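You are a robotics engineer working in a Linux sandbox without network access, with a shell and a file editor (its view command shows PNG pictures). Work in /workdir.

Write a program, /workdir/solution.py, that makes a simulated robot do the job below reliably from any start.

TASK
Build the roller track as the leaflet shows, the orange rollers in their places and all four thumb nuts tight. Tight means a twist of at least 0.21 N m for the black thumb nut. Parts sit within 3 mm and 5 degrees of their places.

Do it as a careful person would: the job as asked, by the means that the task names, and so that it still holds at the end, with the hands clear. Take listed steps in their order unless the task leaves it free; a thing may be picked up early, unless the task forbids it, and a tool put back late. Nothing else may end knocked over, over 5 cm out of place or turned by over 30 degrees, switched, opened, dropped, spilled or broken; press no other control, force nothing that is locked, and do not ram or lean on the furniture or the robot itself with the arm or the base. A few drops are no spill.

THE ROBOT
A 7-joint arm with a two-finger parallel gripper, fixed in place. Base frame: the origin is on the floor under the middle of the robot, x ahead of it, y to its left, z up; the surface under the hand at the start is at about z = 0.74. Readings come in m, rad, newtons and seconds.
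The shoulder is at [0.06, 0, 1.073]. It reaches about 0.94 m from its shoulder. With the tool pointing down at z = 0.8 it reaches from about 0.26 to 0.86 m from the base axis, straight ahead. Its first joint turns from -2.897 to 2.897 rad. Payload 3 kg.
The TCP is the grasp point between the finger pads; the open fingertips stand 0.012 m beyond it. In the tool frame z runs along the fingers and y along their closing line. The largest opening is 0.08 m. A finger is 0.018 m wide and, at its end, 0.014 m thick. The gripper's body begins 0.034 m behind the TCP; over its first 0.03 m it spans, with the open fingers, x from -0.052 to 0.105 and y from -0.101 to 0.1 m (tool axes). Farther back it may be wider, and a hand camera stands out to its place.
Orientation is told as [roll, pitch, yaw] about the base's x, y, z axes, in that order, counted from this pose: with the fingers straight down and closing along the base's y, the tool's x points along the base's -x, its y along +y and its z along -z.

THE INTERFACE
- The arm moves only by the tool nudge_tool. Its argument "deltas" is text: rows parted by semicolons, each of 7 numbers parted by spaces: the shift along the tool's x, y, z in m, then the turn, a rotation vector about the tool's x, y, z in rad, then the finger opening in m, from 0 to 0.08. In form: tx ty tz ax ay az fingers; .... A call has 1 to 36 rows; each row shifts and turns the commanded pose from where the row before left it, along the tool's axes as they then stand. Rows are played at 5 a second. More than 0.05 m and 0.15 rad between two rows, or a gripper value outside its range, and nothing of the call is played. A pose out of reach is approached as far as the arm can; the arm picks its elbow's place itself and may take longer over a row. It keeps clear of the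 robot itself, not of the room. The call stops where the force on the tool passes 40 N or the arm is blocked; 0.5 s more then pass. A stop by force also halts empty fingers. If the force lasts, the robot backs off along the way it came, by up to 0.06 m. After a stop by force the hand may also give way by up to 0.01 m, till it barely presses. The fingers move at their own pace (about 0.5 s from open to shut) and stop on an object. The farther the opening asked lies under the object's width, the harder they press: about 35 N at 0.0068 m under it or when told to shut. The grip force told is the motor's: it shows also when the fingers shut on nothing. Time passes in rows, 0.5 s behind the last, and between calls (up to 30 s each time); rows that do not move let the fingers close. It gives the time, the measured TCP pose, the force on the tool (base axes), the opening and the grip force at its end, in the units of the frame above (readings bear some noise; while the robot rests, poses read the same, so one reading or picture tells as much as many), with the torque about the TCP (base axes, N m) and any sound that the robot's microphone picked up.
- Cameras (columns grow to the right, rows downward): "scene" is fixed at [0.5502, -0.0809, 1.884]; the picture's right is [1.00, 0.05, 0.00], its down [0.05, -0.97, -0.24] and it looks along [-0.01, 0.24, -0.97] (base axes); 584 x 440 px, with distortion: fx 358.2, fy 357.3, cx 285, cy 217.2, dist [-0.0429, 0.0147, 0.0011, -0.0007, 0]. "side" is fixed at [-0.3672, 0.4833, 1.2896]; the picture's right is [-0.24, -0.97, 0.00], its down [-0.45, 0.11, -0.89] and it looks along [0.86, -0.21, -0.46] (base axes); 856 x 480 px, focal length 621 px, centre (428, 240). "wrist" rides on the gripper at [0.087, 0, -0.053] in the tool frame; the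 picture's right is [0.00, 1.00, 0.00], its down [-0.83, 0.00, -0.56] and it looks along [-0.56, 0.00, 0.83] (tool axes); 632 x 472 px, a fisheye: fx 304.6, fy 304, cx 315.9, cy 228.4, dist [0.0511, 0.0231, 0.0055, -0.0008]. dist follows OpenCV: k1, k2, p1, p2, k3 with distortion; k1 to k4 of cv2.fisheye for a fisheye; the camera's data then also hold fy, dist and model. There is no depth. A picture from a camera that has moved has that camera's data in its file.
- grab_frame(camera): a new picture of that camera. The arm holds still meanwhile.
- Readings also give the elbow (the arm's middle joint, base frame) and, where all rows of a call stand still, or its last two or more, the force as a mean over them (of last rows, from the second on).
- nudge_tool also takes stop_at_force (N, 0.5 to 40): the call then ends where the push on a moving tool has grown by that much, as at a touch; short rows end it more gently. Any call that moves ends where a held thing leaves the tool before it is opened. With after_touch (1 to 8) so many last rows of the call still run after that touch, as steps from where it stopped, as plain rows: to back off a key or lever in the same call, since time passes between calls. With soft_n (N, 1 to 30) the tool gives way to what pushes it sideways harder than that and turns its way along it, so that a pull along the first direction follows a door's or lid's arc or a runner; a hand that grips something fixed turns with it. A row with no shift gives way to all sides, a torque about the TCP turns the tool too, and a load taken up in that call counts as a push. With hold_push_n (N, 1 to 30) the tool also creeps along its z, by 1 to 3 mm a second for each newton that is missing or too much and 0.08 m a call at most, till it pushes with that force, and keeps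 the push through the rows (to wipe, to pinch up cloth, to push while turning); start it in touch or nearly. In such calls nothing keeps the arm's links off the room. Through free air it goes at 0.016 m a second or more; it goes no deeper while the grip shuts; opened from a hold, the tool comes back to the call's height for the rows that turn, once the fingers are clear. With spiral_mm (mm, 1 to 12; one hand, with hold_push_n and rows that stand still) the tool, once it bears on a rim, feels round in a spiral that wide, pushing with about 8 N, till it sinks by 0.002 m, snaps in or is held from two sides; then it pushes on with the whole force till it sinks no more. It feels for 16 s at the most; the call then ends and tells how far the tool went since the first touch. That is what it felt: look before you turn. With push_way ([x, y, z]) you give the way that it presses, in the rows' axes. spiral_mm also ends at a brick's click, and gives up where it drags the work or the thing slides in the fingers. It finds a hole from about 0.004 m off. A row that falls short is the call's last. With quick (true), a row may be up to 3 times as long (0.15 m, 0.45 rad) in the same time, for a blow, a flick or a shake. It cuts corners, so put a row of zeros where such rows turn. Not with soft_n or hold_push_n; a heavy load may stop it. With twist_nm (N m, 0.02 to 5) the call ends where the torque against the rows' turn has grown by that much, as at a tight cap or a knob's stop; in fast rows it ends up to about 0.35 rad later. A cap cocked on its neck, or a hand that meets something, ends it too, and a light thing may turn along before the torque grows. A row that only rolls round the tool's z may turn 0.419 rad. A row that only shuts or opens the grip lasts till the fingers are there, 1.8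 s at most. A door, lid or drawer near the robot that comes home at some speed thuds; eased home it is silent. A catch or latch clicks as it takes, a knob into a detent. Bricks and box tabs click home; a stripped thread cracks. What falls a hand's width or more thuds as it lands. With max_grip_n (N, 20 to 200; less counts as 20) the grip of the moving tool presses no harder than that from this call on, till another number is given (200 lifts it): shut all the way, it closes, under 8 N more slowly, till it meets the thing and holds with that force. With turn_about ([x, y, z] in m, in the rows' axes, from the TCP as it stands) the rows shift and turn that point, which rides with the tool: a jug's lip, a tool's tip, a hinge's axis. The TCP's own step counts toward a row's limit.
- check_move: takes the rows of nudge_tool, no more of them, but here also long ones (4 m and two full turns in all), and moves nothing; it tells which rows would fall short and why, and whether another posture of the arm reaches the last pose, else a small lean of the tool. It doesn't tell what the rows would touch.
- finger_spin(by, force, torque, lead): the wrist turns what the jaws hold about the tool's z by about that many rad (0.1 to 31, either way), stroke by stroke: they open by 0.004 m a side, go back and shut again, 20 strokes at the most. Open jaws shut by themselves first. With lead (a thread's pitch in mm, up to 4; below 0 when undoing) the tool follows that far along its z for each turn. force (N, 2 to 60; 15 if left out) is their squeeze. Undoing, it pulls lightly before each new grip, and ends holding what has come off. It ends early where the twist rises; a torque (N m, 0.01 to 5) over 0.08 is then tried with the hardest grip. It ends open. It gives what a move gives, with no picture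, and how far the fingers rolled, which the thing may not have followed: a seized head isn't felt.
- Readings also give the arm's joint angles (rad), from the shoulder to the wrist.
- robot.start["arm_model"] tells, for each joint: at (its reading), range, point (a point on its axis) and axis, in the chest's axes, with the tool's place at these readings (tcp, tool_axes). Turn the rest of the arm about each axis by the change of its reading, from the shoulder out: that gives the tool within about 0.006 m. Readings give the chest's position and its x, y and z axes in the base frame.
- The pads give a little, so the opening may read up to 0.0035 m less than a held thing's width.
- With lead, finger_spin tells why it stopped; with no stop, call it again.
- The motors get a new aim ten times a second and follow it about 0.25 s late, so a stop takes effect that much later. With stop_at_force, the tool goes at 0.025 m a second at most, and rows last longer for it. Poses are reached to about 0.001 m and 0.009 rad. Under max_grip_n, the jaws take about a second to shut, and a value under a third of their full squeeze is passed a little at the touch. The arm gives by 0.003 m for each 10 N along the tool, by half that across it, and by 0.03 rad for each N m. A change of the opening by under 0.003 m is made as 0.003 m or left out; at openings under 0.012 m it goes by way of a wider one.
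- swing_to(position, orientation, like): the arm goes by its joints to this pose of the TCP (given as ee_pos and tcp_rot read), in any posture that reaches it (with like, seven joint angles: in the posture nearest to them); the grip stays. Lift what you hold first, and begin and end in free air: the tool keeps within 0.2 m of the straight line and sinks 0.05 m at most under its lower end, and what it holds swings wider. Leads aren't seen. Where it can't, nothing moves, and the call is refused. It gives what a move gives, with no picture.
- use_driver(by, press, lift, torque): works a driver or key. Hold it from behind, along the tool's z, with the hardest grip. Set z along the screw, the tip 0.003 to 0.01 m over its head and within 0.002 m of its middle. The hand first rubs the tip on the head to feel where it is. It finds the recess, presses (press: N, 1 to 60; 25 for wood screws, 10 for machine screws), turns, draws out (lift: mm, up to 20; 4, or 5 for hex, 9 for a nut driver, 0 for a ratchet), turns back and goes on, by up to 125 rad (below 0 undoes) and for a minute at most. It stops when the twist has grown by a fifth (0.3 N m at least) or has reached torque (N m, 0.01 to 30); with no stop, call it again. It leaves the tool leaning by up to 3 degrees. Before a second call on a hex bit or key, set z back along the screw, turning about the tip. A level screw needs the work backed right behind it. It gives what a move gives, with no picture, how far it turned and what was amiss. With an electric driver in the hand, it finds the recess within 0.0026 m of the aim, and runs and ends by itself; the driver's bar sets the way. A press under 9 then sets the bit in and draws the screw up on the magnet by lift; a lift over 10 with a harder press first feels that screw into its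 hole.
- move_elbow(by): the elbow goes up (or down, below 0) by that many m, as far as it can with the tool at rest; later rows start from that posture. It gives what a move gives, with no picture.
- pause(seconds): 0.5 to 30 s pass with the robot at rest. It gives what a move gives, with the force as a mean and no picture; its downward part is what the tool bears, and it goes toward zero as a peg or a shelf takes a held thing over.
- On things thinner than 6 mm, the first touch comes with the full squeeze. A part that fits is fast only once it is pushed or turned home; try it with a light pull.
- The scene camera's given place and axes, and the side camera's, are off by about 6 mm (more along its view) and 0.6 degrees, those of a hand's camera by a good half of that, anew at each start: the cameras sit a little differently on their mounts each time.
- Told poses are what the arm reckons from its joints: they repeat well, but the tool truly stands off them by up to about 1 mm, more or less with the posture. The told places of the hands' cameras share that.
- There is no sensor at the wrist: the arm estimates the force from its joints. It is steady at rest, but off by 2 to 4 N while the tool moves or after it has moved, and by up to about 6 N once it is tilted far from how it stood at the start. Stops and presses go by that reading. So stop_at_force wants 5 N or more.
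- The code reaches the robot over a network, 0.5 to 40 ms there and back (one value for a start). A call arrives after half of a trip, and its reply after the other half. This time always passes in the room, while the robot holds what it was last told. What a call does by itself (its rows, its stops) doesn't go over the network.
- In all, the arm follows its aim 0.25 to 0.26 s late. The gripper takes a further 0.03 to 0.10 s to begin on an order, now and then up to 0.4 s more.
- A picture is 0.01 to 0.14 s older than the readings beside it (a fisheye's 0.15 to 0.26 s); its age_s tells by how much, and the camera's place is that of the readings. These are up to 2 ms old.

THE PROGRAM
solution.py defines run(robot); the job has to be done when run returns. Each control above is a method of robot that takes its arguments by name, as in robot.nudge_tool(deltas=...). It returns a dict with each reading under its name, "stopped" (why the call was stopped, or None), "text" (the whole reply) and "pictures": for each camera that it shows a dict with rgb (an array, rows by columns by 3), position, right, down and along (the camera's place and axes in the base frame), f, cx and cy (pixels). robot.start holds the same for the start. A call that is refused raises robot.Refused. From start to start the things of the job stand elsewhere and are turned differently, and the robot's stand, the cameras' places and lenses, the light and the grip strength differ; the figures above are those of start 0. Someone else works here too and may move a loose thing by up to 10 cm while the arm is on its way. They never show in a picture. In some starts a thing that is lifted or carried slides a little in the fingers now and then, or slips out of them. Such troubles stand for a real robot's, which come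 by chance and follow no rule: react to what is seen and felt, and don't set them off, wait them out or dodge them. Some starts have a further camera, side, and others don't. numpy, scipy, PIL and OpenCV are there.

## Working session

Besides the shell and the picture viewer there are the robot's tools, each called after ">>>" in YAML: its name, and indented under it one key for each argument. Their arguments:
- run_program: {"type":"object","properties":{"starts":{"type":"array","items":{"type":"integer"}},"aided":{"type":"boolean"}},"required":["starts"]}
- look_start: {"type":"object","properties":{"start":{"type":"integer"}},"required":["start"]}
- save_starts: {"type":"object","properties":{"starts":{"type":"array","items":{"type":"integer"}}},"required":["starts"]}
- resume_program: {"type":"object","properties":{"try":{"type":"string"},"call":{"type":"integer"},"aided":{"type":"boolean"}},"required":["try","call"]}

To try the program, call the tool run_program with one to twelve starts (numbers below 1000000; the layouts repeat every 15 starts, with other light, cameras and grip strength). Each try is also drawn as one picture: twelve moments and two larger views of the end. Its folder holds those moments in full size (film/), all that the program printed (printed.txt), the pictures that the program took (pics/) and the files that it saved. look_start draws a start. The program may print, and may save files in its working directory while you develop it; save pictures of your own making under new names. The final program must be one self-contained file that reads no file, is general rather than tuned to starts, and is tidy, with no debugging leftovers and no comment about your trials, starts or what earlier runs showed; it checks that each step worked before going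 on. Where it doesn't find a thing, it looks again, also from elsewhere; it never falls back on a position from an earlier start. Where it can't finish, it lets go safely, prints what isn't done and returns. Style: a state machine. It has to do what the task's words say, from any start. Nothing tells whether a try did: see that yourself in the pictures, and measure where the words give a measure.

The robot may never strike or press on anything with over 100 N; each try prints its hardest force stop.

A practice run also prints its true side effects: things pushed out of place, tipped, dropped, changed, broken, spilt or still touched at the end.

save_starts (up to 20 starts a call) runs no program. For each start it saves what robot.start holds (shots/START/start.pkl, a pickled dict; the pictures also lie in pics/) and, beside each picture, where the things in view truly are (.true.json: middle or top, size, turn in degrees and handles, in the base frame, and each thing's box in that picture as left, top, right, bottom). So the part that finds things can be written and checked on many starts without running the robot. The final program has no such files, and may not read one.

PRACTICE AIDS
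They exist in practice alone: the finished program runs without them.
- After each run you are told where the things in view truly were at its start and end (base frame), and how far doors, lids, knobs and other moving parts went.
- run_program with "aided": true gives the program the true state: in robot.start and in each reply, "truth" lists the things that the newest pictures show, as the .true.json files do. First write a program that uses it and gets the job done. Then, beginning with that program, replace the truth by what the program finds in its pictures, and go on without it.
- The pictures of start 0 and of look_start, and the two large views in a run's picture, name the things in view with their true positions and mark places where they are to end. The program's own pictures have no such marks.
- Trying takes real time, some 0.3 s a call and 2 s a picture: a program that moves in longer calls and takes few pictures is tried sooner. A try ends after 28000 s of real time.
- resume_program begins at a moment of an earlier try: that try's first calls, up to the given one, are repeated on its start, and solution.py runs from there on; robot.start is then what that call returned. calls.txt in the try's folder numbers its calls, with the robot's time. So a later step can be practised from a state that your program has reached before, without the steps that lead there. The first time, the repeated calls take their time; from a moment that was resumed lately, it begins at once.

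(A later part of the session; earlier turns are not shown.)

```bash
cd /workdir && cat src/a_geometry.py src/c_shapes.py src/d_arm.py
```

```text
"""Builds the roller track as its leaflet shows, and tightens the four thumb nuts.

The wrist camera surveys the table and is calibrated on the track's frame. Then, part by part and in the leaflet's
order, a state machine (Builder, at the end of this file) looks at the part from close by, grasps it, measures it in
the hand, lowers it into its seat and checks that it lies there. Each thumb nut is turned till it withstands the twist.
Lengths are in metres, angles in radians, and poses are 4 x 4 matrices in the base frame unless said otherwise.
"""
import copy
from contextlib import suppress
from dataclasses import dataclass
from enum import Enum, auto
from functools import cache, cached_property, partial
from itertools import product

import cv2
import numpy as np
from scipy.ndimage import maximum_filter
from scipy.optimize import linear_sum_assignment
from scipy.spatial.transform import Rotation

# ------------------------------------------------------------------ geometry

X, Y, Z = np.eye(3)
DEG = np.pi / 180
SKIN_STEP = 0.0014   # between the points that stand for a surface
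FINGERS_DOWN = np.diag([-1.0, 1.0, -1.0])


def turn(vector):
    return Rotation.from_rotvec(vector).as_matrix()


def turn_of(matrix):
    return Rotation.from_matrix(matrix).as_rotvec()


def turn_between(a, b):
    """The shortest turn that takes one direction to another."""
    axis = np.cross(a, b)
    return turn(unit(axis) * np.arctan2(np.linalg.norm(axis), a @ b))


def pose(place=(0, 0, 0), axes=np.eye(3)):
    result = np.eye(4)
    result[:3, :3], result[:3, 3] = axes, place
    return result


def flat_pose(place, yaw):
    return pose(place, turn(Z * yaw))


def inverse(a):
    return pose(-a[:3, :3].T @ a[:3, 3], a[:3, :3].T)


def apply(a, points):
    return np.asarray(points) @ a[:3, :3].T + a[:3, 3]


def shifted(a, step):
    return pose(a[:3, 3] + step, a[:3, :3])


def raised(a, by):
    return shifted(a, Z * by)


def changed(a, step):
    """The pose after a shift and a turn along and about its own axes."""
    return a @ pose(step[:3], turn(step[3:6]))


def yaw_of(a):
    return np.arctan2(a[1, 0], a[0, 0])


def wrap(angle):
    return (angle + np.pi) % (2 * np.pi) - np.pi


def heading(yaw):
    return np.array([np.cos(yaw), np.sin(yaw), 0.0])


def unit(vectors):
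    return vectors / np.maximum(np.linalg.norm(vectors, axis=-1, keepdims=True), 1e-12)


def gap(a, b):
    """The level distance between two points."""
    return float(np.hypot(a[0] - b[0], a[1] - b[1]))


def hand_axes(yaw, tilt=0.0, lean=0.0):
    """Tool axes: the camera faces along yaw, tilt raises its side, lean swings the fingers to the left."""
    return turn(Z * yaw) @ turn(X * lean) @ turn(Y * tilt) @ FINGERS_DOWN


@dataclass
class Box:
    pose: np.ndarray
    half: np.ndarray

    @staticmethod
    def spanning(xs, ys, zs):
        ends = np.array([xs, ys, zs], float)
        return Box(pose(ends.mean(1)), abs(ends[:, 1] - ends[:, 0]) / 2)

    def at(self, carrier):
        return Box(carrier @ self.pose, self.half)

    def grown(self, margin):
        return Box(self.pose, self.half + margin)

    def pieces(self, most):
        """The corners of each piece, when the box is cut into pieces no longer than most."""
        cuts = np.stack(np.meshgrid(*[np.linspace(-h, h, int(2 * h / most) + 2) for h in self.half]), -1)
        corners = np.lib.stride_tricks.sliding_window_view(apply(self.pose, cuts), (2, 2, 2), (0, 1, 2))
        return corners.reshape(-1, 3, 8).transpose(0, 2, 1)

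    def distance(self, points):
        """Signed distances of the points from the surface."""
        over = abs(apply(inverse(self.pose), points)) - self.half
        return np.linalg.norm(np.maximum(over, 0), axis=-1) + np.minimum(over.max(-1), 0)

    def blocks(self, eye, points, beyond=1.0):
        """Which sight lines from the eye to the points, prolonged by that factor, meet the box."""
        into = inverse(self.pose)
        start = apply(into, eye)
        way = apply(into, points) - start
        way = np.where(abs(way) < 1e-12, 1e-12, way)
        a, b = (-self.half - start) / way, (self.half - start) / way
        enter, leave = np.minimum(a, b).max(-1), np.maximum(a, b).min(-1)
        return (enter < leave) & (enter < beyond) & (leave > 0)

    def skin(self, step=SKIN_STEP):
        """Points all over the surface."""
        ticks = [np.linspace(-h, h, int(2 * h / step) + 2) for h in self.half]
        faces = [np.stack(np.meshgrid(*[tick[[0, -1]] if k == flat else tick for k, tick in enumerate(ticks)]), -1)
                 for flat in range(3)]
        return apply(self.pose, np.concatenate([face.reshape(-1, 3) for face in faces]))


def cylinder_skin(axis, radius, half, step=SKIN_STEP):
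    """Points all over a cylinder about an axis through the origin."""
    angle = np.arange(0, 2 * np.pi, step / radius)[:, None]
    spokes = np.cos(angle) * Y + np.sin(angle) * np.cross(axis, Y)
    rings = [(radius, along) for along in np.linspace(-half, half, int(2 * half / step) + 2)]
    rings += [(size, along) for size in np.arange(0, radius, step) for along in (-half, half)]
    return np.concatenate([size * spokes + along * axis for size, along in rings])


def hidden(boxes, eye, points, beyond=1.0):
    result = np.zeros(np.shape(points)[:-1], bool)
    for box in boxes:
        result |= box.blocks(eye, points, beyond)
    return result


# ------------------------------------------------------------------ the robot's build

SHOULDER = np.array([0.06, 0.0, 1.073])
FINGERTIP = 0.012
CAMERA_IN_HAND = pose([0.0866, 0.0, -0.0532], np.array([[0, -0.827, -0.5622], [1, 0, 0], [0, -0.5622, 0.827]]))
HAND_BODY = [Box.spanning((-0.023, 0.023), (-0.102, 0.102), (-0.050, -0.034)),
             Box.spanning((-0.029, 0.029), (-0.104, 0.104), (-0.100, -0.050))]
PALM = Box.spanning((-0.023, 0.020), (-0.104, 0.104), (-0.100, -0.035))
HAND_FITTINGS = [Box.spanning((-0.053, -0.025), (-0.018, 0.018), (-0.085, -0.041)),
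                 Box.spanning((0.073, 0.114), (-0.015, 0.015), (-0.087, -0.046)),
                 Box.spanning((0.025, 0.080), (-0.008, 0.008), (-0.100, -0.068)),
                 Box.spanning((-0.050, 0.050), (-0.050, 0.050), (-0.220, -0.100))]


def finger_boxes(opening):
    boxes = []
    for side in (-1, 1):
        for thick, ys, zs in ((0.009, (0.0, 0.0145), (-0.006, FINGERTIP)), (0.010, (0.006, 0.021), (-0.015, -0.004)),
                              (0.011, (0.012, 0.027), (-0.034, -0.013))):
            boxes.append(Box.spanning((-thick, thick), side * (opening / 2 + np.array(ys)), zs))
    return boxes


def wrist_of(tools):
    """Where the wrist is, from the shoulder, at one pose of the tool or at many."""
    return tools[..., :3, 3] - 0.207 * tools[..., :3, 2] - SHOULDER


def reach_left(tools):
    """How much farther the arm could stretch."""
    wrist = wrist_of(tools)
    along = (wrist * tools[..., :3, 2]).sum(-1)
    return 0.7194 - np.hypot(np.sqrt((wrist ** 2).sum(-1) - along ** 2) - 0.088, along)


def bearing(tools):
    """The direction from the shoulder to the wrist."""
    wrist = wrist_of(tools)
    return np.arctan2(wrist[..., 1], wrist[..., 0])


def wrist_turn(tools):
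    """How far the hand is turned from facing away from the shoulder, counted the way its last joint can go."""
    return wrap(np.arctan2(-tools[..., 0, 1], tools[..., 1, 1]) - bearing(tools) - 0.785) + 0.785

# ------------------------------------------------------------------ the track's frame

TABLE = 0.740
# The frame's own axes: the origin lies in the middle of its bars' top faces, x runs toward the end stop's slot.
FRAME_HEIGHT = 0.045
FRAME_END, BAR_INNER, BAR_OUTER, BAR_DEPTH = 0.161, 0.092, 0.114, 0.041
NOTCH_PITCH = 0.044
NOTCHES = -0.009 + NOTCH_PITCH * np.arange(-3, 4)
SLOT = 0.149
STUD_XS = (-0.119, 0.101)
STUDS = [np.array([x, y, 0.0]) for y in (-0.103, 0.103) for x in STUD_XS]
STUD_TOP = 0.054
BARS = [Box.spanning((-FRAME_END, FRAME_END), (s * BAR_INNER, s * BAR_OUTER), (-BAR_DEPTH, 0)) for s in (-1, 1)]
STUD_BOXES = [Box(pose(stud + Z * STUD_TOP / 2), np.array([0.0045, 0.0045, STUD_TOP / 2])) for stud in STUDS]
CROSS_BARS = [Box.spanning((x - 0.0125, x + 0.0125), (-BAR_INNER, BAR_INNER), (-BAR_DEPTH, -0.024)) for x in STUD_XS]
LONG_EDGE, END_EDGE, NOTCH_EDGE, SLOT_EDGE, STUD_EDGE, PART_EDGE = range(6)


def frame_edges():
    lines = []
    cuts = [-FRAME_END, *[x + side * 0.0043 for x in NOTCHES for side in (-1, 1)], SLOT - 0.0043]
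    for s in (-1, 1):
        inner, outer = s * BAR_INNER, s * BAR_OUTER
        lines.append(Edges.line((-FRAME_END, outer, 0), (cuts[-1], outer, 0), (0, -s, -1), 50, BLUE, LONG_EDGE))
        for y, way in ((inner, s), (outer, -s)):
            start, end = (-FRAME_END, y, -BAR_DEPTH), (FRAME_END, y, -BAR_DEPTH)
            lines.append(Edges.line(start, end, (0, way, 1), 50, BLUE, LONG_EDGE))
        for a, b in zip(cuts[::2], cuts[1::2]):
            lines.append(Edges.line((a, inner, 0), (b, inner, 0), (0, s, -1), 5, BLUE, LONG_EDGE))
        for x, way in ((-FRAME_END, 1), (FRAME_END, -1)):
            for z, up in ((0, -1), (-BAR_DEPTH, 1)):
                lines.append(Edges.line((x, inner, z), (x, outer, z), (way, 0, up), 7, BLUE, END_EDGE))
            for y, across in ((inner, s), (outer, -s)):
                lines.append(Edges.line((x, y, -BAR_DEPTH), (x, y, 0), (way, across, 0), 10, BLUE, END_EDGE))
        for way in (-1, 1):
            for x in NOTCHES + way * 0.0043:
                lines.append(Edges.line((x, inner, 0), (x, s * 0.104, 0), way * X, 3, (0, 0, 1), NOTCH_EDGE))
            x = SLOT + way * 0.0039
            lines.append(Edges.line((x, inner, 0), (x, outer, 0), way * X, 6, (0, 0, 1), SLOT_EDGE))
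    return Edges.joined(lines)


FRAME_EDGES = frame_edges()


def frame_outline(eye):
    """The blue bars' outline, and the rims of the notch walls that face the eye."""
    edges = FRAME_EDGES
    sight = edges.points - eye
    beside = edges.outward(eye)
    outline = ~hidden(BARS, eye, edges.points + 0.0002 * beside, 9)
    outline &= ~hidden(BARS, eye, edges.points + 0.01 * np.linalg.norm(sight, axis=1)[:, None] * beside, 9)
    facing = (sight * edges.inward).sum(1) > 0.25 * abs(sight[:, 2])
    keep = np.where(edges.group < NOTCH_EDGE, outline, facing)
    return edges.only(keep & ~hidden(STUD_BOXES + CROSS_BARS, eye, edges.points - 0.002 * unit(sight)))


def calibrate(views, frame):
    """The wrist camera's true mount, from pictures of the empty frame from several sides."""
    spread = np.r_[[0.006] * 3, [0.015] * 3, 0.05, 0.05, 0.00003, 0.002, 0.002, 0.1, [0.0003] * 3 * len(views)]
    x = np.zeros(len(spread))

    def placed(x):
        offsets = x[12:].reshape(-1, 3)
        return [view.moved(shifted(changed(view.told, x[:6]), offset)) for view, offset in zip(views, offsets)]

    for reach in (9, 6, 4, 2.5, 1.5, 1.5):
        matches = [match_edges(view, frame_outline, changed(frame, x[6:12]), reach) for view in placed(x)]

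        def misses(x):
            return np.concatenate([m.misses(view, changed(frame, x[6:12])) for m, view in zip(matches, placed(x))])

        x = solve(misses, np.concatenate([m.weights for m in matches]), x, spread, 0.6 * reach)
    return changed(np.eye(4), x[:6])


# ------------------------------------------------------------------ moving the arm

ROW_SHIFT, ROW_TURN, ROWS_PER_CALL = 0.045, 0.14, 36
SHIFT_GRAIN, TURN_GRAIN = 0.0006, 0.005
WIDE = 0.08
PLAIN_POSTURE = (-0.4, 0.0, 2.4, 0.0, 1.1, 0.0)   # from the second joint on, with the elbow on top


def facing(tool):
    """The hand's yaw, counted on through the range of its last joint."""
    return bearing(tool) + wrist_turn(tool)


def between(start, goal, share):
    """A pose on the straight way between two, turning the way that the wrist can."""
    first, last = facing(start), facing(goal)
    a, b = turn(-Z * first) @ start[:3, :3], turn(-Z * last) @ goal[:3, :3]
    axes = turn(Z * (first + share * (last - first))) @ a @ turn(share * turn_of(a.T @ b))
    return pose(start[:3, 3] + share * (goal[:3, 3] - start[:3, 3]), axes)


def apart(a, b):
    """How far two poses differ, a tenth of a metre out from their origins."""
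    return np.linalg.norm(a[:3, 3] - b[:3, 3]) + 0.1 * np.linalg.norm(a[:3, :3] - b[:3, :3]) / np.sqrt(2)


def steps_to(start, goal, shift=ROW_SHIFT, angle=ROW_TURN):
    """Evenly spaced poses after start, up to goal."""
    marks = [between(start, goal, share) for share in np.linspace(0, 1, 9)]
    turning = 8 * max(np.linalg.norm(turn_of(a[:3, :3].T @ b[:3, :3])) for a, b in zip(marks, marks[1:]))
    count = int(max(np.linalg.norm(goal[:3, 3] - start[:3, 3]) / shift, turning / angle) - 1e-6) + 1
    return [between(start, goal, (k + 1) / count) for k in range(count)]


class Arm:
    """The robot's readings, and the pose and opening that it was last told to take."""

    def __init__(self, robot):
        self.robot = robot
        self.read(robot.start)
        self.aim = self.tool
        self.opening = WIDE
        self.mount = np.eye(4)

    def read(self, reply):
        self.tool = pose(reply["ee_pos"], Rotation.from_euler("xyz", reply["tcp_rot"]).as_matrix() @ FINGERS_DOWN)
        self.joints = reply["joint angles"]
        self.width = reply["width"]
        self.stopped = reply.get("stopped")
        self.text = reply.get("text", "")

    def play(self, poses, **options):
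        """Goes through the poses, one a row. Tells whether nothing stopped it."""
        for first in range(0, len(poses), ROWS_PER_CALL):
            path = [self.aim, *poses[first:first + ROWS_PER_CALL]]
            steps = [inverse(a) @ b for a, b in zip(path, path[1:])]
            steps = [np.r_[step[:3, 3], turn_of(step[:3, :3])] for step in steps]
            rows = [" ".join(f"{value:.6f}" for value in (*step, self.opening)) for step in steps]
            self.read(self.robot.nudge_tool(deltas="; ".join(rows), **options))
            self.aim = path[-1]
            if self.stopped:
                passed = [changed(a, share * step) for a, step in zip(path, steps) for share in np.linspace(0, 1, 21)]
                self.aim = min(passed, key=lambda a: apart(a, self.tool))
                if apart(self.aim, self.tool) > 0.004 or "now the measured one" in self.text:
                    self.aim = self.tool
                return False
            if "out of reach" in self.text:
                self.aim = self.tool
                return False
        return True

    def move(self, *goals, opening=None, shift=ROW_SHIFT, angle=ROW_TURN, rest=0, **options):
        """Goes straight from goal to goal, then stands still for rest rows."""
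        if opening is not None:
            self.opening = opening
        poses = [self.aim]
        for goal in goals:
            poses += steps_to(poses[-1], goal, shift, angle)
        return self.play(poses[1:] + [poses[-1]] * rest, **options)

    def settle(self, *goals, **options):
        """Moves through free air and comes to rest at the last goal, as exactly as the arm can."""
        for _ in range(3):
            if not self.move(*goals, rest=3, **options):
                return False
            shift = np.clip(self.aim[:3, 3] - self.tool[:3, 3], -SHIFT_GRAIN, SHIFT_GRAIN)
            twist = np.clip(turn_of(self.aim[:3, :3] @ self.tool[:3, :3].T), -TURN_GRAIN, TURN_GRAIN)
            self.aim = pose(self.tool[:3, 3] + shift, turn(twist) @ self.tool[:3, :3])
            goals = goals[-1:]
            if apart(self.aim, goals[0]) < 0.0003:
                break
        return True

    def feel_in(self):
        """Presses the held thing down lightly, and feels round for the way in."""
        self.move(rest=2, hold_push_n=8, spiral_mm=3, push_way=[float(value) for value in -self.aim[2, :3]])
        self.aim = self.tool

    def wound(self):
        """Whether the arm has drifted far from its plain posture, or has run a joint to its end."""
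        return abs(self.joints[0] - bearing(self.tool)) > 1.2 or "at its end" in self.text

    def unwind(self, tool):
        """Swings to a pose in free air, in the plain posture."""
        angles = Rotation.from_matrix(tool[:3, :3] @ FINGERS_DOWN).as_euler("xyz")
        with suppress(self.robot.Refused):
            self.read(self.robot.swing_to(position=tool[:3, 3].tolist(), orientation=angles.tolist(),
                                          like=[float(bearing(tool)), *PLAIN_POSTURE]))
            self.aim = self.tool

    def look(self):
        picture = self.robot.grab_frame(camera="wrist")["pictures"]["wrist"]
        return View(picture, self.mount, self.width)
```

```bash
cd /workdir && cat src/c_tparts.py src/i_measure.py devrun.py lg.sh; cat t52.py
```

```text
# ------------------------------------------------------------------ the loose parts
# A part's origin lies in its middle. Long parts run along their x; spacers and nuts stand along their z.

SIDES, ENDS, HOLES = range(3)
HOLE_X = 0.110


def roller_outline(eye):
    """The tube's flanks, and the lines where it meets its black caps."""
    parts = [Edges.flanks(eye, X, (-0.084, 0.084), 0.014, 40, ANY, SIDES)]
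    for s in (-1, 1):
        rim = Edges.circle(s * 0.085 * X, X, 0.014, 32, BRIGHT, ENDS, -s)
        parts.append(rim.only((rim.points * [0, 1, 1] * unit(eye - rim.points)).sum(1) > 0.003))
    return Edges.joined(parts)


def plate_outline(profile, half_width, colour, eye):
    """The outline of a plate of one colour. Its profile is convex, and runs from x on toward z."""
    corners = np.insert(np.array(profile, float), 1, 0, axis=1)
    runs = np.roll(corners, -1, 0) - corners
    normals = unit(np.cross(Y, runs))
    facing = ((eye - corners) * normals).sum(1) > 0
    lines = []
    for k, (corner, run) in enumerate(zip(corners, runs)):
        if facing[k] != facing[k - 1]:
            lines.append(Edges.line(corner - 0.8 * half_width * Y, corner + 0.8 * half_width * Y,
                                    -normals[k] - normals[k - 1], 8, colour, ENDS))
        for side in (-Y, Y):
            if facing[k] != (eye @ side > half_width):
                start = corner + half_width * side
                lines.append(Edges.line(start, start + run, -normals[k] - side, int(np.linalg.norm(run) * 140) + 1,
                                        colour, SIDES if abs(run[0]) > 0.1 else ENDS))
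    return Edges.joined(lines)


def bar_holes(height, colour):
    return [Edges.circle(np.array([s * HOLE_X, 0, height]), Z, 0.00495, 16, colour, HOLES) for s in (-1, 1)]


def keeper_outline(eye):
    top = [(-0.145, 0.0029), (0.145, 0.0029), (0.145, 0.003), (-0.145, 0.003)]
    return Edges.joined([plate_outline(top, 0.011, ANY, eye), *bar_holes(0.003, DARK)])


def rail_outline(eye):
    profile = [(-0.145, -0.006), (0.145, -0.006), (0.145, 0.006), (-0.145, 0.006)]
    return Edges.joined([plate_outline(profile, 0.011, YELLOW, eye), *bar_holes(0.006, DULL)])


def stop_outline(eye, radius=0.009):
    arc = [(0.114 - radius * (1 - np.cos(a)), 0.0375 - radius * (1 - np.sin(a))) for a in np.linspace(0, np.pi / 2, 5)]
    return plate_outline([(-0.114, -0.0375), (0.114, -0.0375), *arc, *[(-x, z) for x, z in arc[::-1]]], 0.004, RED, eye)


def spacer_outline(eye):
    up = 1 if eye[2] > 0 else -1
    end = Z * up * 0.011
    rim = Edges.circle(end, Z, 0.009, 24, ANY, ENDS)
    foot = Edges.circle(-end, Z, 0.009, 24, ANY, ENDS)
    foot.inward = np.tile(Z * up, (24, 1))
    facing = (foot.points[:, :2] * (eye - foot.points)[:, :2]).sum(1) > 0.002 * np.linalg.norm(eye)
    parts = [rim.only(~facing), foot.only(facing)]
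    if abs(eye[2]) - 0.011 > 0.25 * np.linalg.norm(eye):
        parts.append(Edges.circle(end, Z, 0.0048, 16, DARK, HOLES))
    else:
        parts[0] = rim.only(facing if abs(eye[2]) < 0.011 else ~facing)
    if np.hypot(*eye[:2]) > 0.25 * abs(eye[2]):
        parts.append(Edges.flanks(eye, Z, (-0.010, 0.010), 0.009, int(10 * np.hypot(*unit(eye)[:2])), ANY, SIDES))
    return Edges.joined(parts)


def nut_surface(top=0.009, low=-0.0017, base=0.01305, lobe=0.00187, fillet=0.0024):
    angle = np.arange(192) * 2 * np.pi / 192
    spokes = np.stack([np.cos(angle), np.sin(angle), 0 * angle], 1)
    radius = base + lobe * abs(np.cos(4 * angle))[:, None]
    rings = [spokes * (radius - fillet * (1 - np.cos(a))) + Z * (top - fillet * (1 - np.sin(a)))
             for a in np.linspace(0, 1.5, 5)]
    rings += [spokes * radius + Z * z for z in np.linspace(low, top - fillet, 8)[:-1]]
    return np.concatenate(rings)


NUT_SURFACE = nut_surface()


def nut_outline(eye):
    parts = [Edges.silhouette(eye, NUT_SURFACE, 48, BLUE_BLACK, SIDES)]
    if eye[2] - 0.009 > 0.2 * np.linalg.norm(eye):
        parts.append(Edges.circle(Z * 0.009, Z, 0.0042, 16, (-1.5, -1.5, -1.5), HOLES))
    return Edges.joined(parts)


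def leaflet_outline(eye):
    """The leaflet's origin lies in the middle of its bottom edge."""
    ends = [Edges.line((s * 0.21, 0, 0), (s * 0.21, 0, 0.2), -s * X, 20, BRIGHT, ENDS) for s in (-1, 1)]
    return Edges.joined([Edges.line((-0.21, 0, 0), (0.21, 0, 0), Z, 40, BRIGHT, SIDES), *ends])


def board_outline(eye):
    return plate_outline([(-0.182, 0.0039), (0.182, 0.0039), (0.182, 0.004), (-0.182, 0.004)], 0.022, BRIGHT, eye)


# ------------------------------------------------------------------ measuring with the wrist camera

# Places for the camera: along the frame and out from it, the height over the table, and the turn in degrees.
SURVEY_SPOTS = [*[(along, -0.18, 0.36, 0) for along in (0.38, 0.19, 0, -0.19, -0.38)], (-0.36, -0.04, 0.34, 0),
                (-0.15, -0.03, 0.28, 90), (0, -0.12, 0.26, 0), (0.15, -0.03, 0.28, -90), (0.36, -0.04, 0.34, 0)]
FRAME_SPREAD = (0.002, 0.002, 0.0004, 0.001, 0.001, 0.008)
FRAME_STEPS = step_grid(x=(0.03, 0.003), y=(0.03, 0.003), yaw=(9 * DEG, 1.5 * DEG))
LONG_STEPS = step_grid(x=(0.009, 0.003), y=(0.008, 0.002), yaw=(3 * DEG, 1.5 * DEG))
SMALL_STEPS = step_grid(x=(0.008, 0.002), y=(0.008, 0.002), z=(0.002, 0.002))


def viewpoint(eye, yaw):
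    """The tool's pose that brings the camera to a place, or as near to it as the arm goes."""
    axes = hand_axes(yaw, 12 * DEG)
    tool = pose(eye - axes @ CAMERA_IN_HAND[:3, 3], axes)
    while reach_left(tool) < 0.015:
        tool = shifted(tool, -0.01 * heading(bearing(tool)))
    while gap(tool[:3, 3], SHOULDER) < 0.3:
        tool = shifted(tool, 0.01 * heading(bearing(tool)))
    return tool


def survey_poses(frame, start, number):
    """A round of viewpoints that begins on the side of start. Each round differs from the one before."""
    out = frame[:3, 1] * np.sign(frame[:3, 1] @ (frame[:3, 3] - SHOULDER))
    side = np.sign((start[:3, 3] - frame[:3, 3]) @ np.cross(Z, out) + 1e-9)
    along = side * np.cross(Z, out)
    offset = 0.05 * np.sin(2.4 * number) * along + 0.03 * np.sin(4.1 * number) * (out + Z)
    middle = frame[:3, 3] - Z * FRAME_HEIGHT + offset
    return [viewpoint(middle + a * along + b * out + height * Z, np.arctan2(out[1], out[0]) + side * angle * DEG)
            for a, b, height, angle in SURVEY_SPOTS]


def level_frame(frame):
    return flat_pose([*frame[:2, 3], TABLE + FRAME_HEIGHT], yaw_of(frame))


def table_colour(views, frame):
    """The colour of the table top, where it shows between the bars of the empty frame."""
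    points = apply(frame, list(product((-0.07, -0.03, 0.01, 0.05), (-0.05, 0, 0.05), [-FRAME_HEIGHT])))
    colours = [view.colours(view.project(points)[None])[0][view.sees(points)] for view in views]
    return np.median(np.concatenate(colours), 0)


def take_stock(bench, survey):
    """Finds the things round the frame and the parts still to go in. What is missing is sought on the frame."""
    carried, bench.loose = [part for part in bench.loose if bench.carries(part)], []
    over_frame = survey.over(bench.frame, bench.solids())
    for part in carried:
        views = nearest_views(over_frame.views, part.pose[:3, 3] + Z * part.kind.shape.half[2], 5)
        found = len(views) > 1 and fit_seated(views, part)
        if found:
            bench.add(found)
    known = bench.frame_boxes() + [part.box for part in bench.fitted() + bench.loose]
    survey.leave_out([box.grown(0.002) for box in known])
    bench.leaflet = survey.find_leaflet(bench.frame) or bench.leaflet
    survey.leave_out([bench.leaflet] if bench.leaflet else [])
    bench.boards = survey.find(BOARD, 1)
    bench.wood = survey.find_wood()
    for board in bench.boards:
        bench.wood = bench.wood[board.box.distance(bench.wood) > 0.008]
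    for where, lift in ((survey, 0.0), (over_frame, 0.036), (over_frame, 0.0), (over_frame, 0.06), (over_frame, 0.088)):
        for kind in (END_STOP, RAIL, ORANGE_ROLLER, KEEPER, GREY_ROLLER, SPACER, NUT):
            for part in where.find(kind, bench.missing(kind), bench.fitted() + bench.loose, lift):
                survey.leave_out([part.box])
                bench.add(part)


def track_outline(seats, eye):
    """The edges of the frame and of its studs, and fewer of the parts in these seats, which have some play."""
    edges = [frame_outline(eye)]
    edges += [Edges.flanks(eye - stud, Z, (0.001, 0.05), 0.004, 16, ANY, STUD_EDGE).at(pose(stud)) for stud in STUDS]
    edges += [seat.kind.shape.outline(apply(inverse(seat.pose), eye)).at(seat.pose).only(np.s_[::3]) for seat in seats]
    owners = np.repeat(np.arange(len(edges)), [len(some.points) for some in edges])
    edges = Edges.joined(edges)
    edges.group = np.where(owners > len(STUDS), PART_EDGE, edges.group)
    solids = [(0, bar) for bar in BARS] + list(enumerate(STUD_BOXES + [seat.solid for seat in seats], 1))
    return edges.only(~np.any([box.blocks(eye, edges.points) & (owners != owner) for owner, box in solids], 0))


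def fit_frame(views, frame, seats):
    """The pose of the frame with parts in these seats, or None if it isn't near where it was."""
    fit = fit_pose(views, partial(track_outline, seats), frame, FRAME_SPREAD)
    return level_frame(fit.pose) if fit.share() > 0.45 else None


def seek_frame(views, frame, seats):
    """The pose of a frame that may lie some way off, even by whole notches or, while it is empty, end for end.
    Also tells how well that fits."""
    outline, fits = partial(track_outline, seats), []
    for guess in [frame] if seats else frame @ turns(Z, (0, 180)):
        rough = changed(guess, search_pose(views[-4:], outline, guess, FRAME_STEPS, 0.0015))
        fits += [fit_pose(views, outline, rough @ pose(k * NOTCH_PITCH * X), FRAME_SPREAD) for k in range(-3, 4)]
    best = max(fits, key=Fit.quality)
    return level_frame(best.pose), best.quality()


def fit_lying(views, part):
    """The part as these pictures show it, or None if it isn't near where it was."""
    if part.kind.small:
        fit = refit(views, part, [0.005, 0.005, 0.0005, 0.05, 0.05, 0], SMALL_STEPS)
    else:
        fit = refit(views, part, [0.005, 0.005, 0.003, 0.005, 0.01, 0.03], LONG_STEPS)
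    found = Part(part.kind, fit.pose)
    resting = at_rest(found)
    if resting is not found:
        level = abs(resting.pose[2, :3])
        found.pose = refit(views, resting, np.r_[0.002 * (1 - level), 0.02 * level]).pose
    return found if fit.quality() > 0.5 else None


def fit_held(view, held, lifted):
    """The part between the pads, in the tool's axes, or None. Once lifted, it may have slid or swung there."""
    part, closing = held.at(view.tool), view.tool[:3, 1]
    if part.kind.small:
        steps = step_grid(x=(0.003, 0.0015), z=(0.006, 0.0015))
        fit = refit([view], part, [0.002, 0.0007, 0.002, 0.005, 0.02, 0], steps)
        # One picture hardly tells how far off so small a thing is, so the step is taken the likeliest way.
        step, across = fit.pose[:3, 3] - part.pose[:3, 3], unit(np.cross(closing, part.pose[:3, 3] - view.eye))
        way = across * np.square([0.3, 0.3, 1] if lifted else [1, 1, 0.3])
        fit.pose[:3, 3] = part.pose[:3, 3] + closing * (step @ closing) + way * (step @ across) / (way @ across)
    else:
        fit = refit([view], part, [0.003, 0.0007, 0.0001, 0.001, 0.001, 0.002])
        steps = step_grid(x=(0.012, 0.003), z=(0.008, 0.002), pitch=(16 * DEG, 2 * DEG))
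        pivot = inverse(held.pose)[:3, 3]
        steps[:, :3] += pivot - Rotation.from_rotvec(steps[:, 3:]).apply(pivot)
        slid = refit([view], part, [0.005, 0.0007, 0.005, 0.001, 0.05, 0.002], steps)
        fit = slid if slid.quality() > fit.quality() + 0.1 else fit
    return Part(part.kind, inverse(view.tool) @ fit.pose) if fit.quality() > 0.45 else None


def fit_seated(views, seat):
    """The part that lies in or near a seat, or None."""
    spread = [0.002, 0.002, 0.004, 0.05 if seat.kind.small else 0.01, 0.05, 0.015]
    fit = refit(views, seat, spread, step_grid(x=(0.002, 0.002), y=(0.002, 0.002), z=(0.012, 0.002)))
    return Part(seat.kind, fit.pose) if fit.quality() > 0.5 and fit.pose[2, 3] > seat.pose[2, 3] - 0.004 else None

# ---- development wrapper
import builtins as _b, pickle as _pk, time as _tm, traceback as _tb
np.set_printoptions(suppress=True, linewidth=200, precision=4)
_log = open('log.txt', 'w')
def print(*a, **k):
    _b.print(*a, **k, file=_log); _log.flush()
_D = dict(pics=0, calls=0, t=0, notes=[], snaps=[])
def note(*a):
    print('!!', *a); _D['notes'].append(' '.join(map(str, a)))
class Logged:
    def __init__(s, robot):
        s._r = robot; s.start = robot.start; s.Refused = robot.Refused; s.truth = robot.start.get('truth')
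    def __getattr__(s, name):
        f = getattr(s._r, name)
        def g(**k):
            _D['calls'] += 1; n = _D['calls']
            o = f(**k)
            if o.get('truth'): s.truth = o['truth']
            kk = ' '.join(f'{a}={b}' for a, b in k.items() if a != 'deltas')
            if name == 'grab_frame': _D['pics'] += 1; print(f'   #{n} grab {_D["pics"]}')
            elif 'ee_pos' in o:
                _D['t'] = o['time_s']
                print(f'   #{n}', name.replace('nudge_tool', ''), len(k.get('deltas', '').split(';')), kk, 't', o['time_s'], o['ee_pos'], o['tcp_rot'], 'F', o['force'], 'T', o['wrist_torque'], 'w', o['width'], o['grasp_force'], 'STOP' if o['stopped'] else '', 'J', o['joint angles'], 'el', o['elbow'][2])
                if name == 'swing_to': _D['notes'].append('swing@%d' % _D['pics'])
                extra = [l for l in o['text'].split('\n') if l and not l.startswith(('time_s', 'ee_pos', 'tcp_rot', 'force:', 'wrist_torque', 'width', 'grasp_force', 'joint', 'elbow', 'chest', 'truth', 'mean force'))]
                if any(w in o['text'] for w in ('crack', 'thud', 'sound', 'click')): _D['notes'].append('SOUND@%d' % _D['pics'])
                if 'spiral_mm' in k: _D['notes'].append('spiral@%d' % _D['pics'])
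                if extra: print('      |', ' | '.join(extra)[:400])
            else: print(f'   #{n} {name}', o['text'][:500])
            return o
        return g
def _diff(a, b):
    d = inverse(a) @ b
    return '[%s mm; %s deg]' % (' '.join('%.1f' % v for v in d[:3, 3] * 1e3), ' '.join('%.1f' % v for v in turn_of(d[:3, :3]) / DEG))
def _spy(name):
    f = globals()[name]
    def g(views, thing, *a, **k):
        _D['fits'] = []
        out = f(views, thing, *a, **k); fits = _D['fits']; fit = max(fits, key=Fit.quality)
        ref = getattr(thing, 'pose', thing); vs = views if isinstance(views, list) else [views]
        res = fit.pose if out is None else getattr(out, 'pose', out)
        if name == 'fit_held': ref = vs[0].tool @ ref; res = res if out is None else vs[0].tool @ res
        print('  ', name, f'@{_D["pics"]}', 'OK' if out is not None else 'FAIL', 'q', *['%.2f' % x.quality() for x in fits], 'n', *[f'{(fit.groups == k).sum()}:{fit.share(k):.1f}' for k in np.unique(fit.groups)], _diff(ref, res), *([_diff(ref, fits[-1].pose)] if name == 'fit_held' and len(fits) > 1 else []))
        _D['snaps'].append(dict(fn=name, pic=_D['pics'], call=_D['calls'], kind=getattr(getattr(thing, 'kind', None), 'name', 'frame'), guess=ref, fit=res, q=fit.quality(), ok=out is not None,
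                                views=[dict(told=v.told, pose=v.pose, covers=[(b.pose, b.half) for b in v.covers], blockers=[(b.pose, b.half) for b in v.blockers]) for v in vs]))
        if out is None: _D['notes'].append(f'{name}-fail@{_D["pics"]}')
        return out
    globals()[name] = g
def _keep(name):
    f = globals()[name]
    def g(*a, **k):
        _D['depth'] = _D.get('depth', 0) + 1; out = f(*a, **k); _D['depth'] -= 1
        if not _D['depth']: _D.setdefault('fits', []).append(out)
        return out
    globals()[name] = g
for _n in ('fit_pose', 'refit'): _keep(_n)
for _n in ('fit_frame', 'fit_lying', 'fit_held', 'fit_seated'): _spy(_n)
_sf = seek_frame
def seek_frame(views, frame, seats):
    out = _sf(views, frame, seats); print('   seek_frame q %.2f' % out[1], _diff(frame, out[0])); return out
_USUAL = dict(find_frame='SURVEY', survey='CHOOSE', choose='INSPECT FINISH REACH_NUT', inspect='GRASP', grasp='CARRY', carry='ALIGN', align='INSERT', insert='RELEASE', release='CHECK', check='CHOOSE', reach_nut='TURN_NUT', turn_nut='TURN_NUT CHECK_NUT', check_nut='CHOOSE')
def _bench(b):
    seats = [s for st in b.steps for s in st]
    return dict(frame=b.frame, filled=[seats.index(s) for s in b.filled], loose=[(p.kind.name, p.pose) for p in b.loose], boards=[p.pose for p in b.boards],
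                leaflet=b.leaflet and (b.leaflet.pose, b.leaflet.half), wood=b.wood.astype(np.float32), shunned=list(b.shunned))
def _state(name):
    f = getattr(Builder, name)
    def g(s):
        t0 = _tm.process_time(); print('==', name.upper(), s.plan.kind.name if s.plan and name not in ('choose', 'survey') else '')
        if _D.get('until') and _D['until'](s): raise KeyboardInterrupt
        out = f(s); b = s.bench
        if out is not None and out.name not in _USUAL.get(name, ''): note(f'{name}>{out.name}', s.plan.kind.name if s.plan else '', f'@{_D["pics"]}')
        if name == 'reach_nut' and s.stroke: print('   stroke tilt %.0f first %.2f last %.2f' % (s.stroke.tilt / DEG, s.stroke.first, s.stroke.last))
        if name == 'turn_nut': print('   left %.1f stalls %d' % (s.turn_left, s.stalls))
        if name == 'check_nut': _D['notes'].append('nut %.0f' % s.turn_left)
        if name == 'check' and s.plan.seat.is_seat and s.plan.seat not in b.filled: note('unseated', s.plan.kind.name, f'@{_D["pics"]}')
        if name == 'survey':
            print('   mount', _diff(np.eye(4), s.arm.mount), 'frame', b.frame[:3, 3], yaw_of(b.frame) / DEG, 'cpu %.0f' % (_tm.process_time() - t0))
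            for p in b.loose: print('     ', p.kind.name, p.pose[:3, 3], 'yaw %.0f slant %.0f' % (yaw_of(p.pose) / DEG, np.arccos(min(1, p.pose[2, 2])) / DEG))
        if name in ('survey', 'choose'): _D['snaps'].append(dict(fn=name, pic=_D['pics'], call=_D['calls'], bench=_bench(b), mount=s.arm.mount, table=s.table))
        if name == 'choose' and out.name == 'INSPECT':
            p = s.plan; print('   plan', p.kind.name, 'from', p.lying[:3, 3], 'to', p.goal[:3, 3], 'offset %.0f tilt %.0f short %.0f' % (-p.hold[0, 3] * 1e3, np.arctan2(-p.hold[0, 2], -p.hold[2, 2]) / DEG, p.short * 1e3))
        return out
    setattr(Builder, name, g)
for _s in State: _state(_s.name.lower())
def run(robot):
    b = Builder(Logged(robot))
    try: b.run()
    except KeyboardInterrupt: note('until')
    except Exception: print(_tb.format_exc()); note('CRASH', _tb.format_exc()[-300:])
    _pk.dump(_D['snaps'], open('snaps.pkl', 'wb'))
    _b.print(f"filled {len(b.bench.filled)} tight {len(b.tight)} t {_D['t']} pics {_D['pics']} cpu {_tm.process_time():.0f};", '; '.join(_D['notes'])[:700])
#!/bin/bash
# lg.sh run : fits and states only
grep -v '^   #\|^      ' runs/$1/log.txt | cut -c1-${2:-200}
# leaning nuts on the frame's side, for several sets of tilts
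from rv import *
runs=pickle.load(open('v/layout_runs.pkl','rb')); res=[]
NUT.grip.tilts=tuple(range(-70,71,10))
for k in map(int,sys.argv[2:]):
    rng=np.random.default_rng(k); R=Run(runs[k]); x=[x for x in R.snaps if x['fn']=='survey' and x['table'] is not None][0]; b=R.bench(x['pic'])
    B=b.boards[0].pose; B=B if B[:3,1]@(B[:3,3]-SHOULDER)>0 else B@turns(Z,[180])[0]
    seats=[q for st in b.steps for q in st]; b.filled=seats[:16]; b.loose=[]; fixed=b.fixed_points(); holds,hc=holds_of(NUT)
    tilts=np.arctan2(-holds[:,0,2],-holds[:,2,2])/DEG
    puts=np.array([b.best_twins(fixed,s.at(b.frame),holds)[0] for s in b.free_seats()])
    for n in range(int(sys.argv[1])):
        q=pose([rng.uniform(-.18,.18),0.030+rng.uniform(-.003,.004),0.007])@turns(X,[-rng.uniform(34,48)])[0]; part=Part(NUT,B@q)
        d=min(bx.distance(part.pose[:3,3]) for bx in b.frame_boxes())
        if d>0.032: res.append((k,d,tilts,b.best_twins(fixed,part,holds)[0],puts,hc))
pickle.dump(res,open('/tmp/t52_%s.pkl'%sys.argv[2],'wb'))
```

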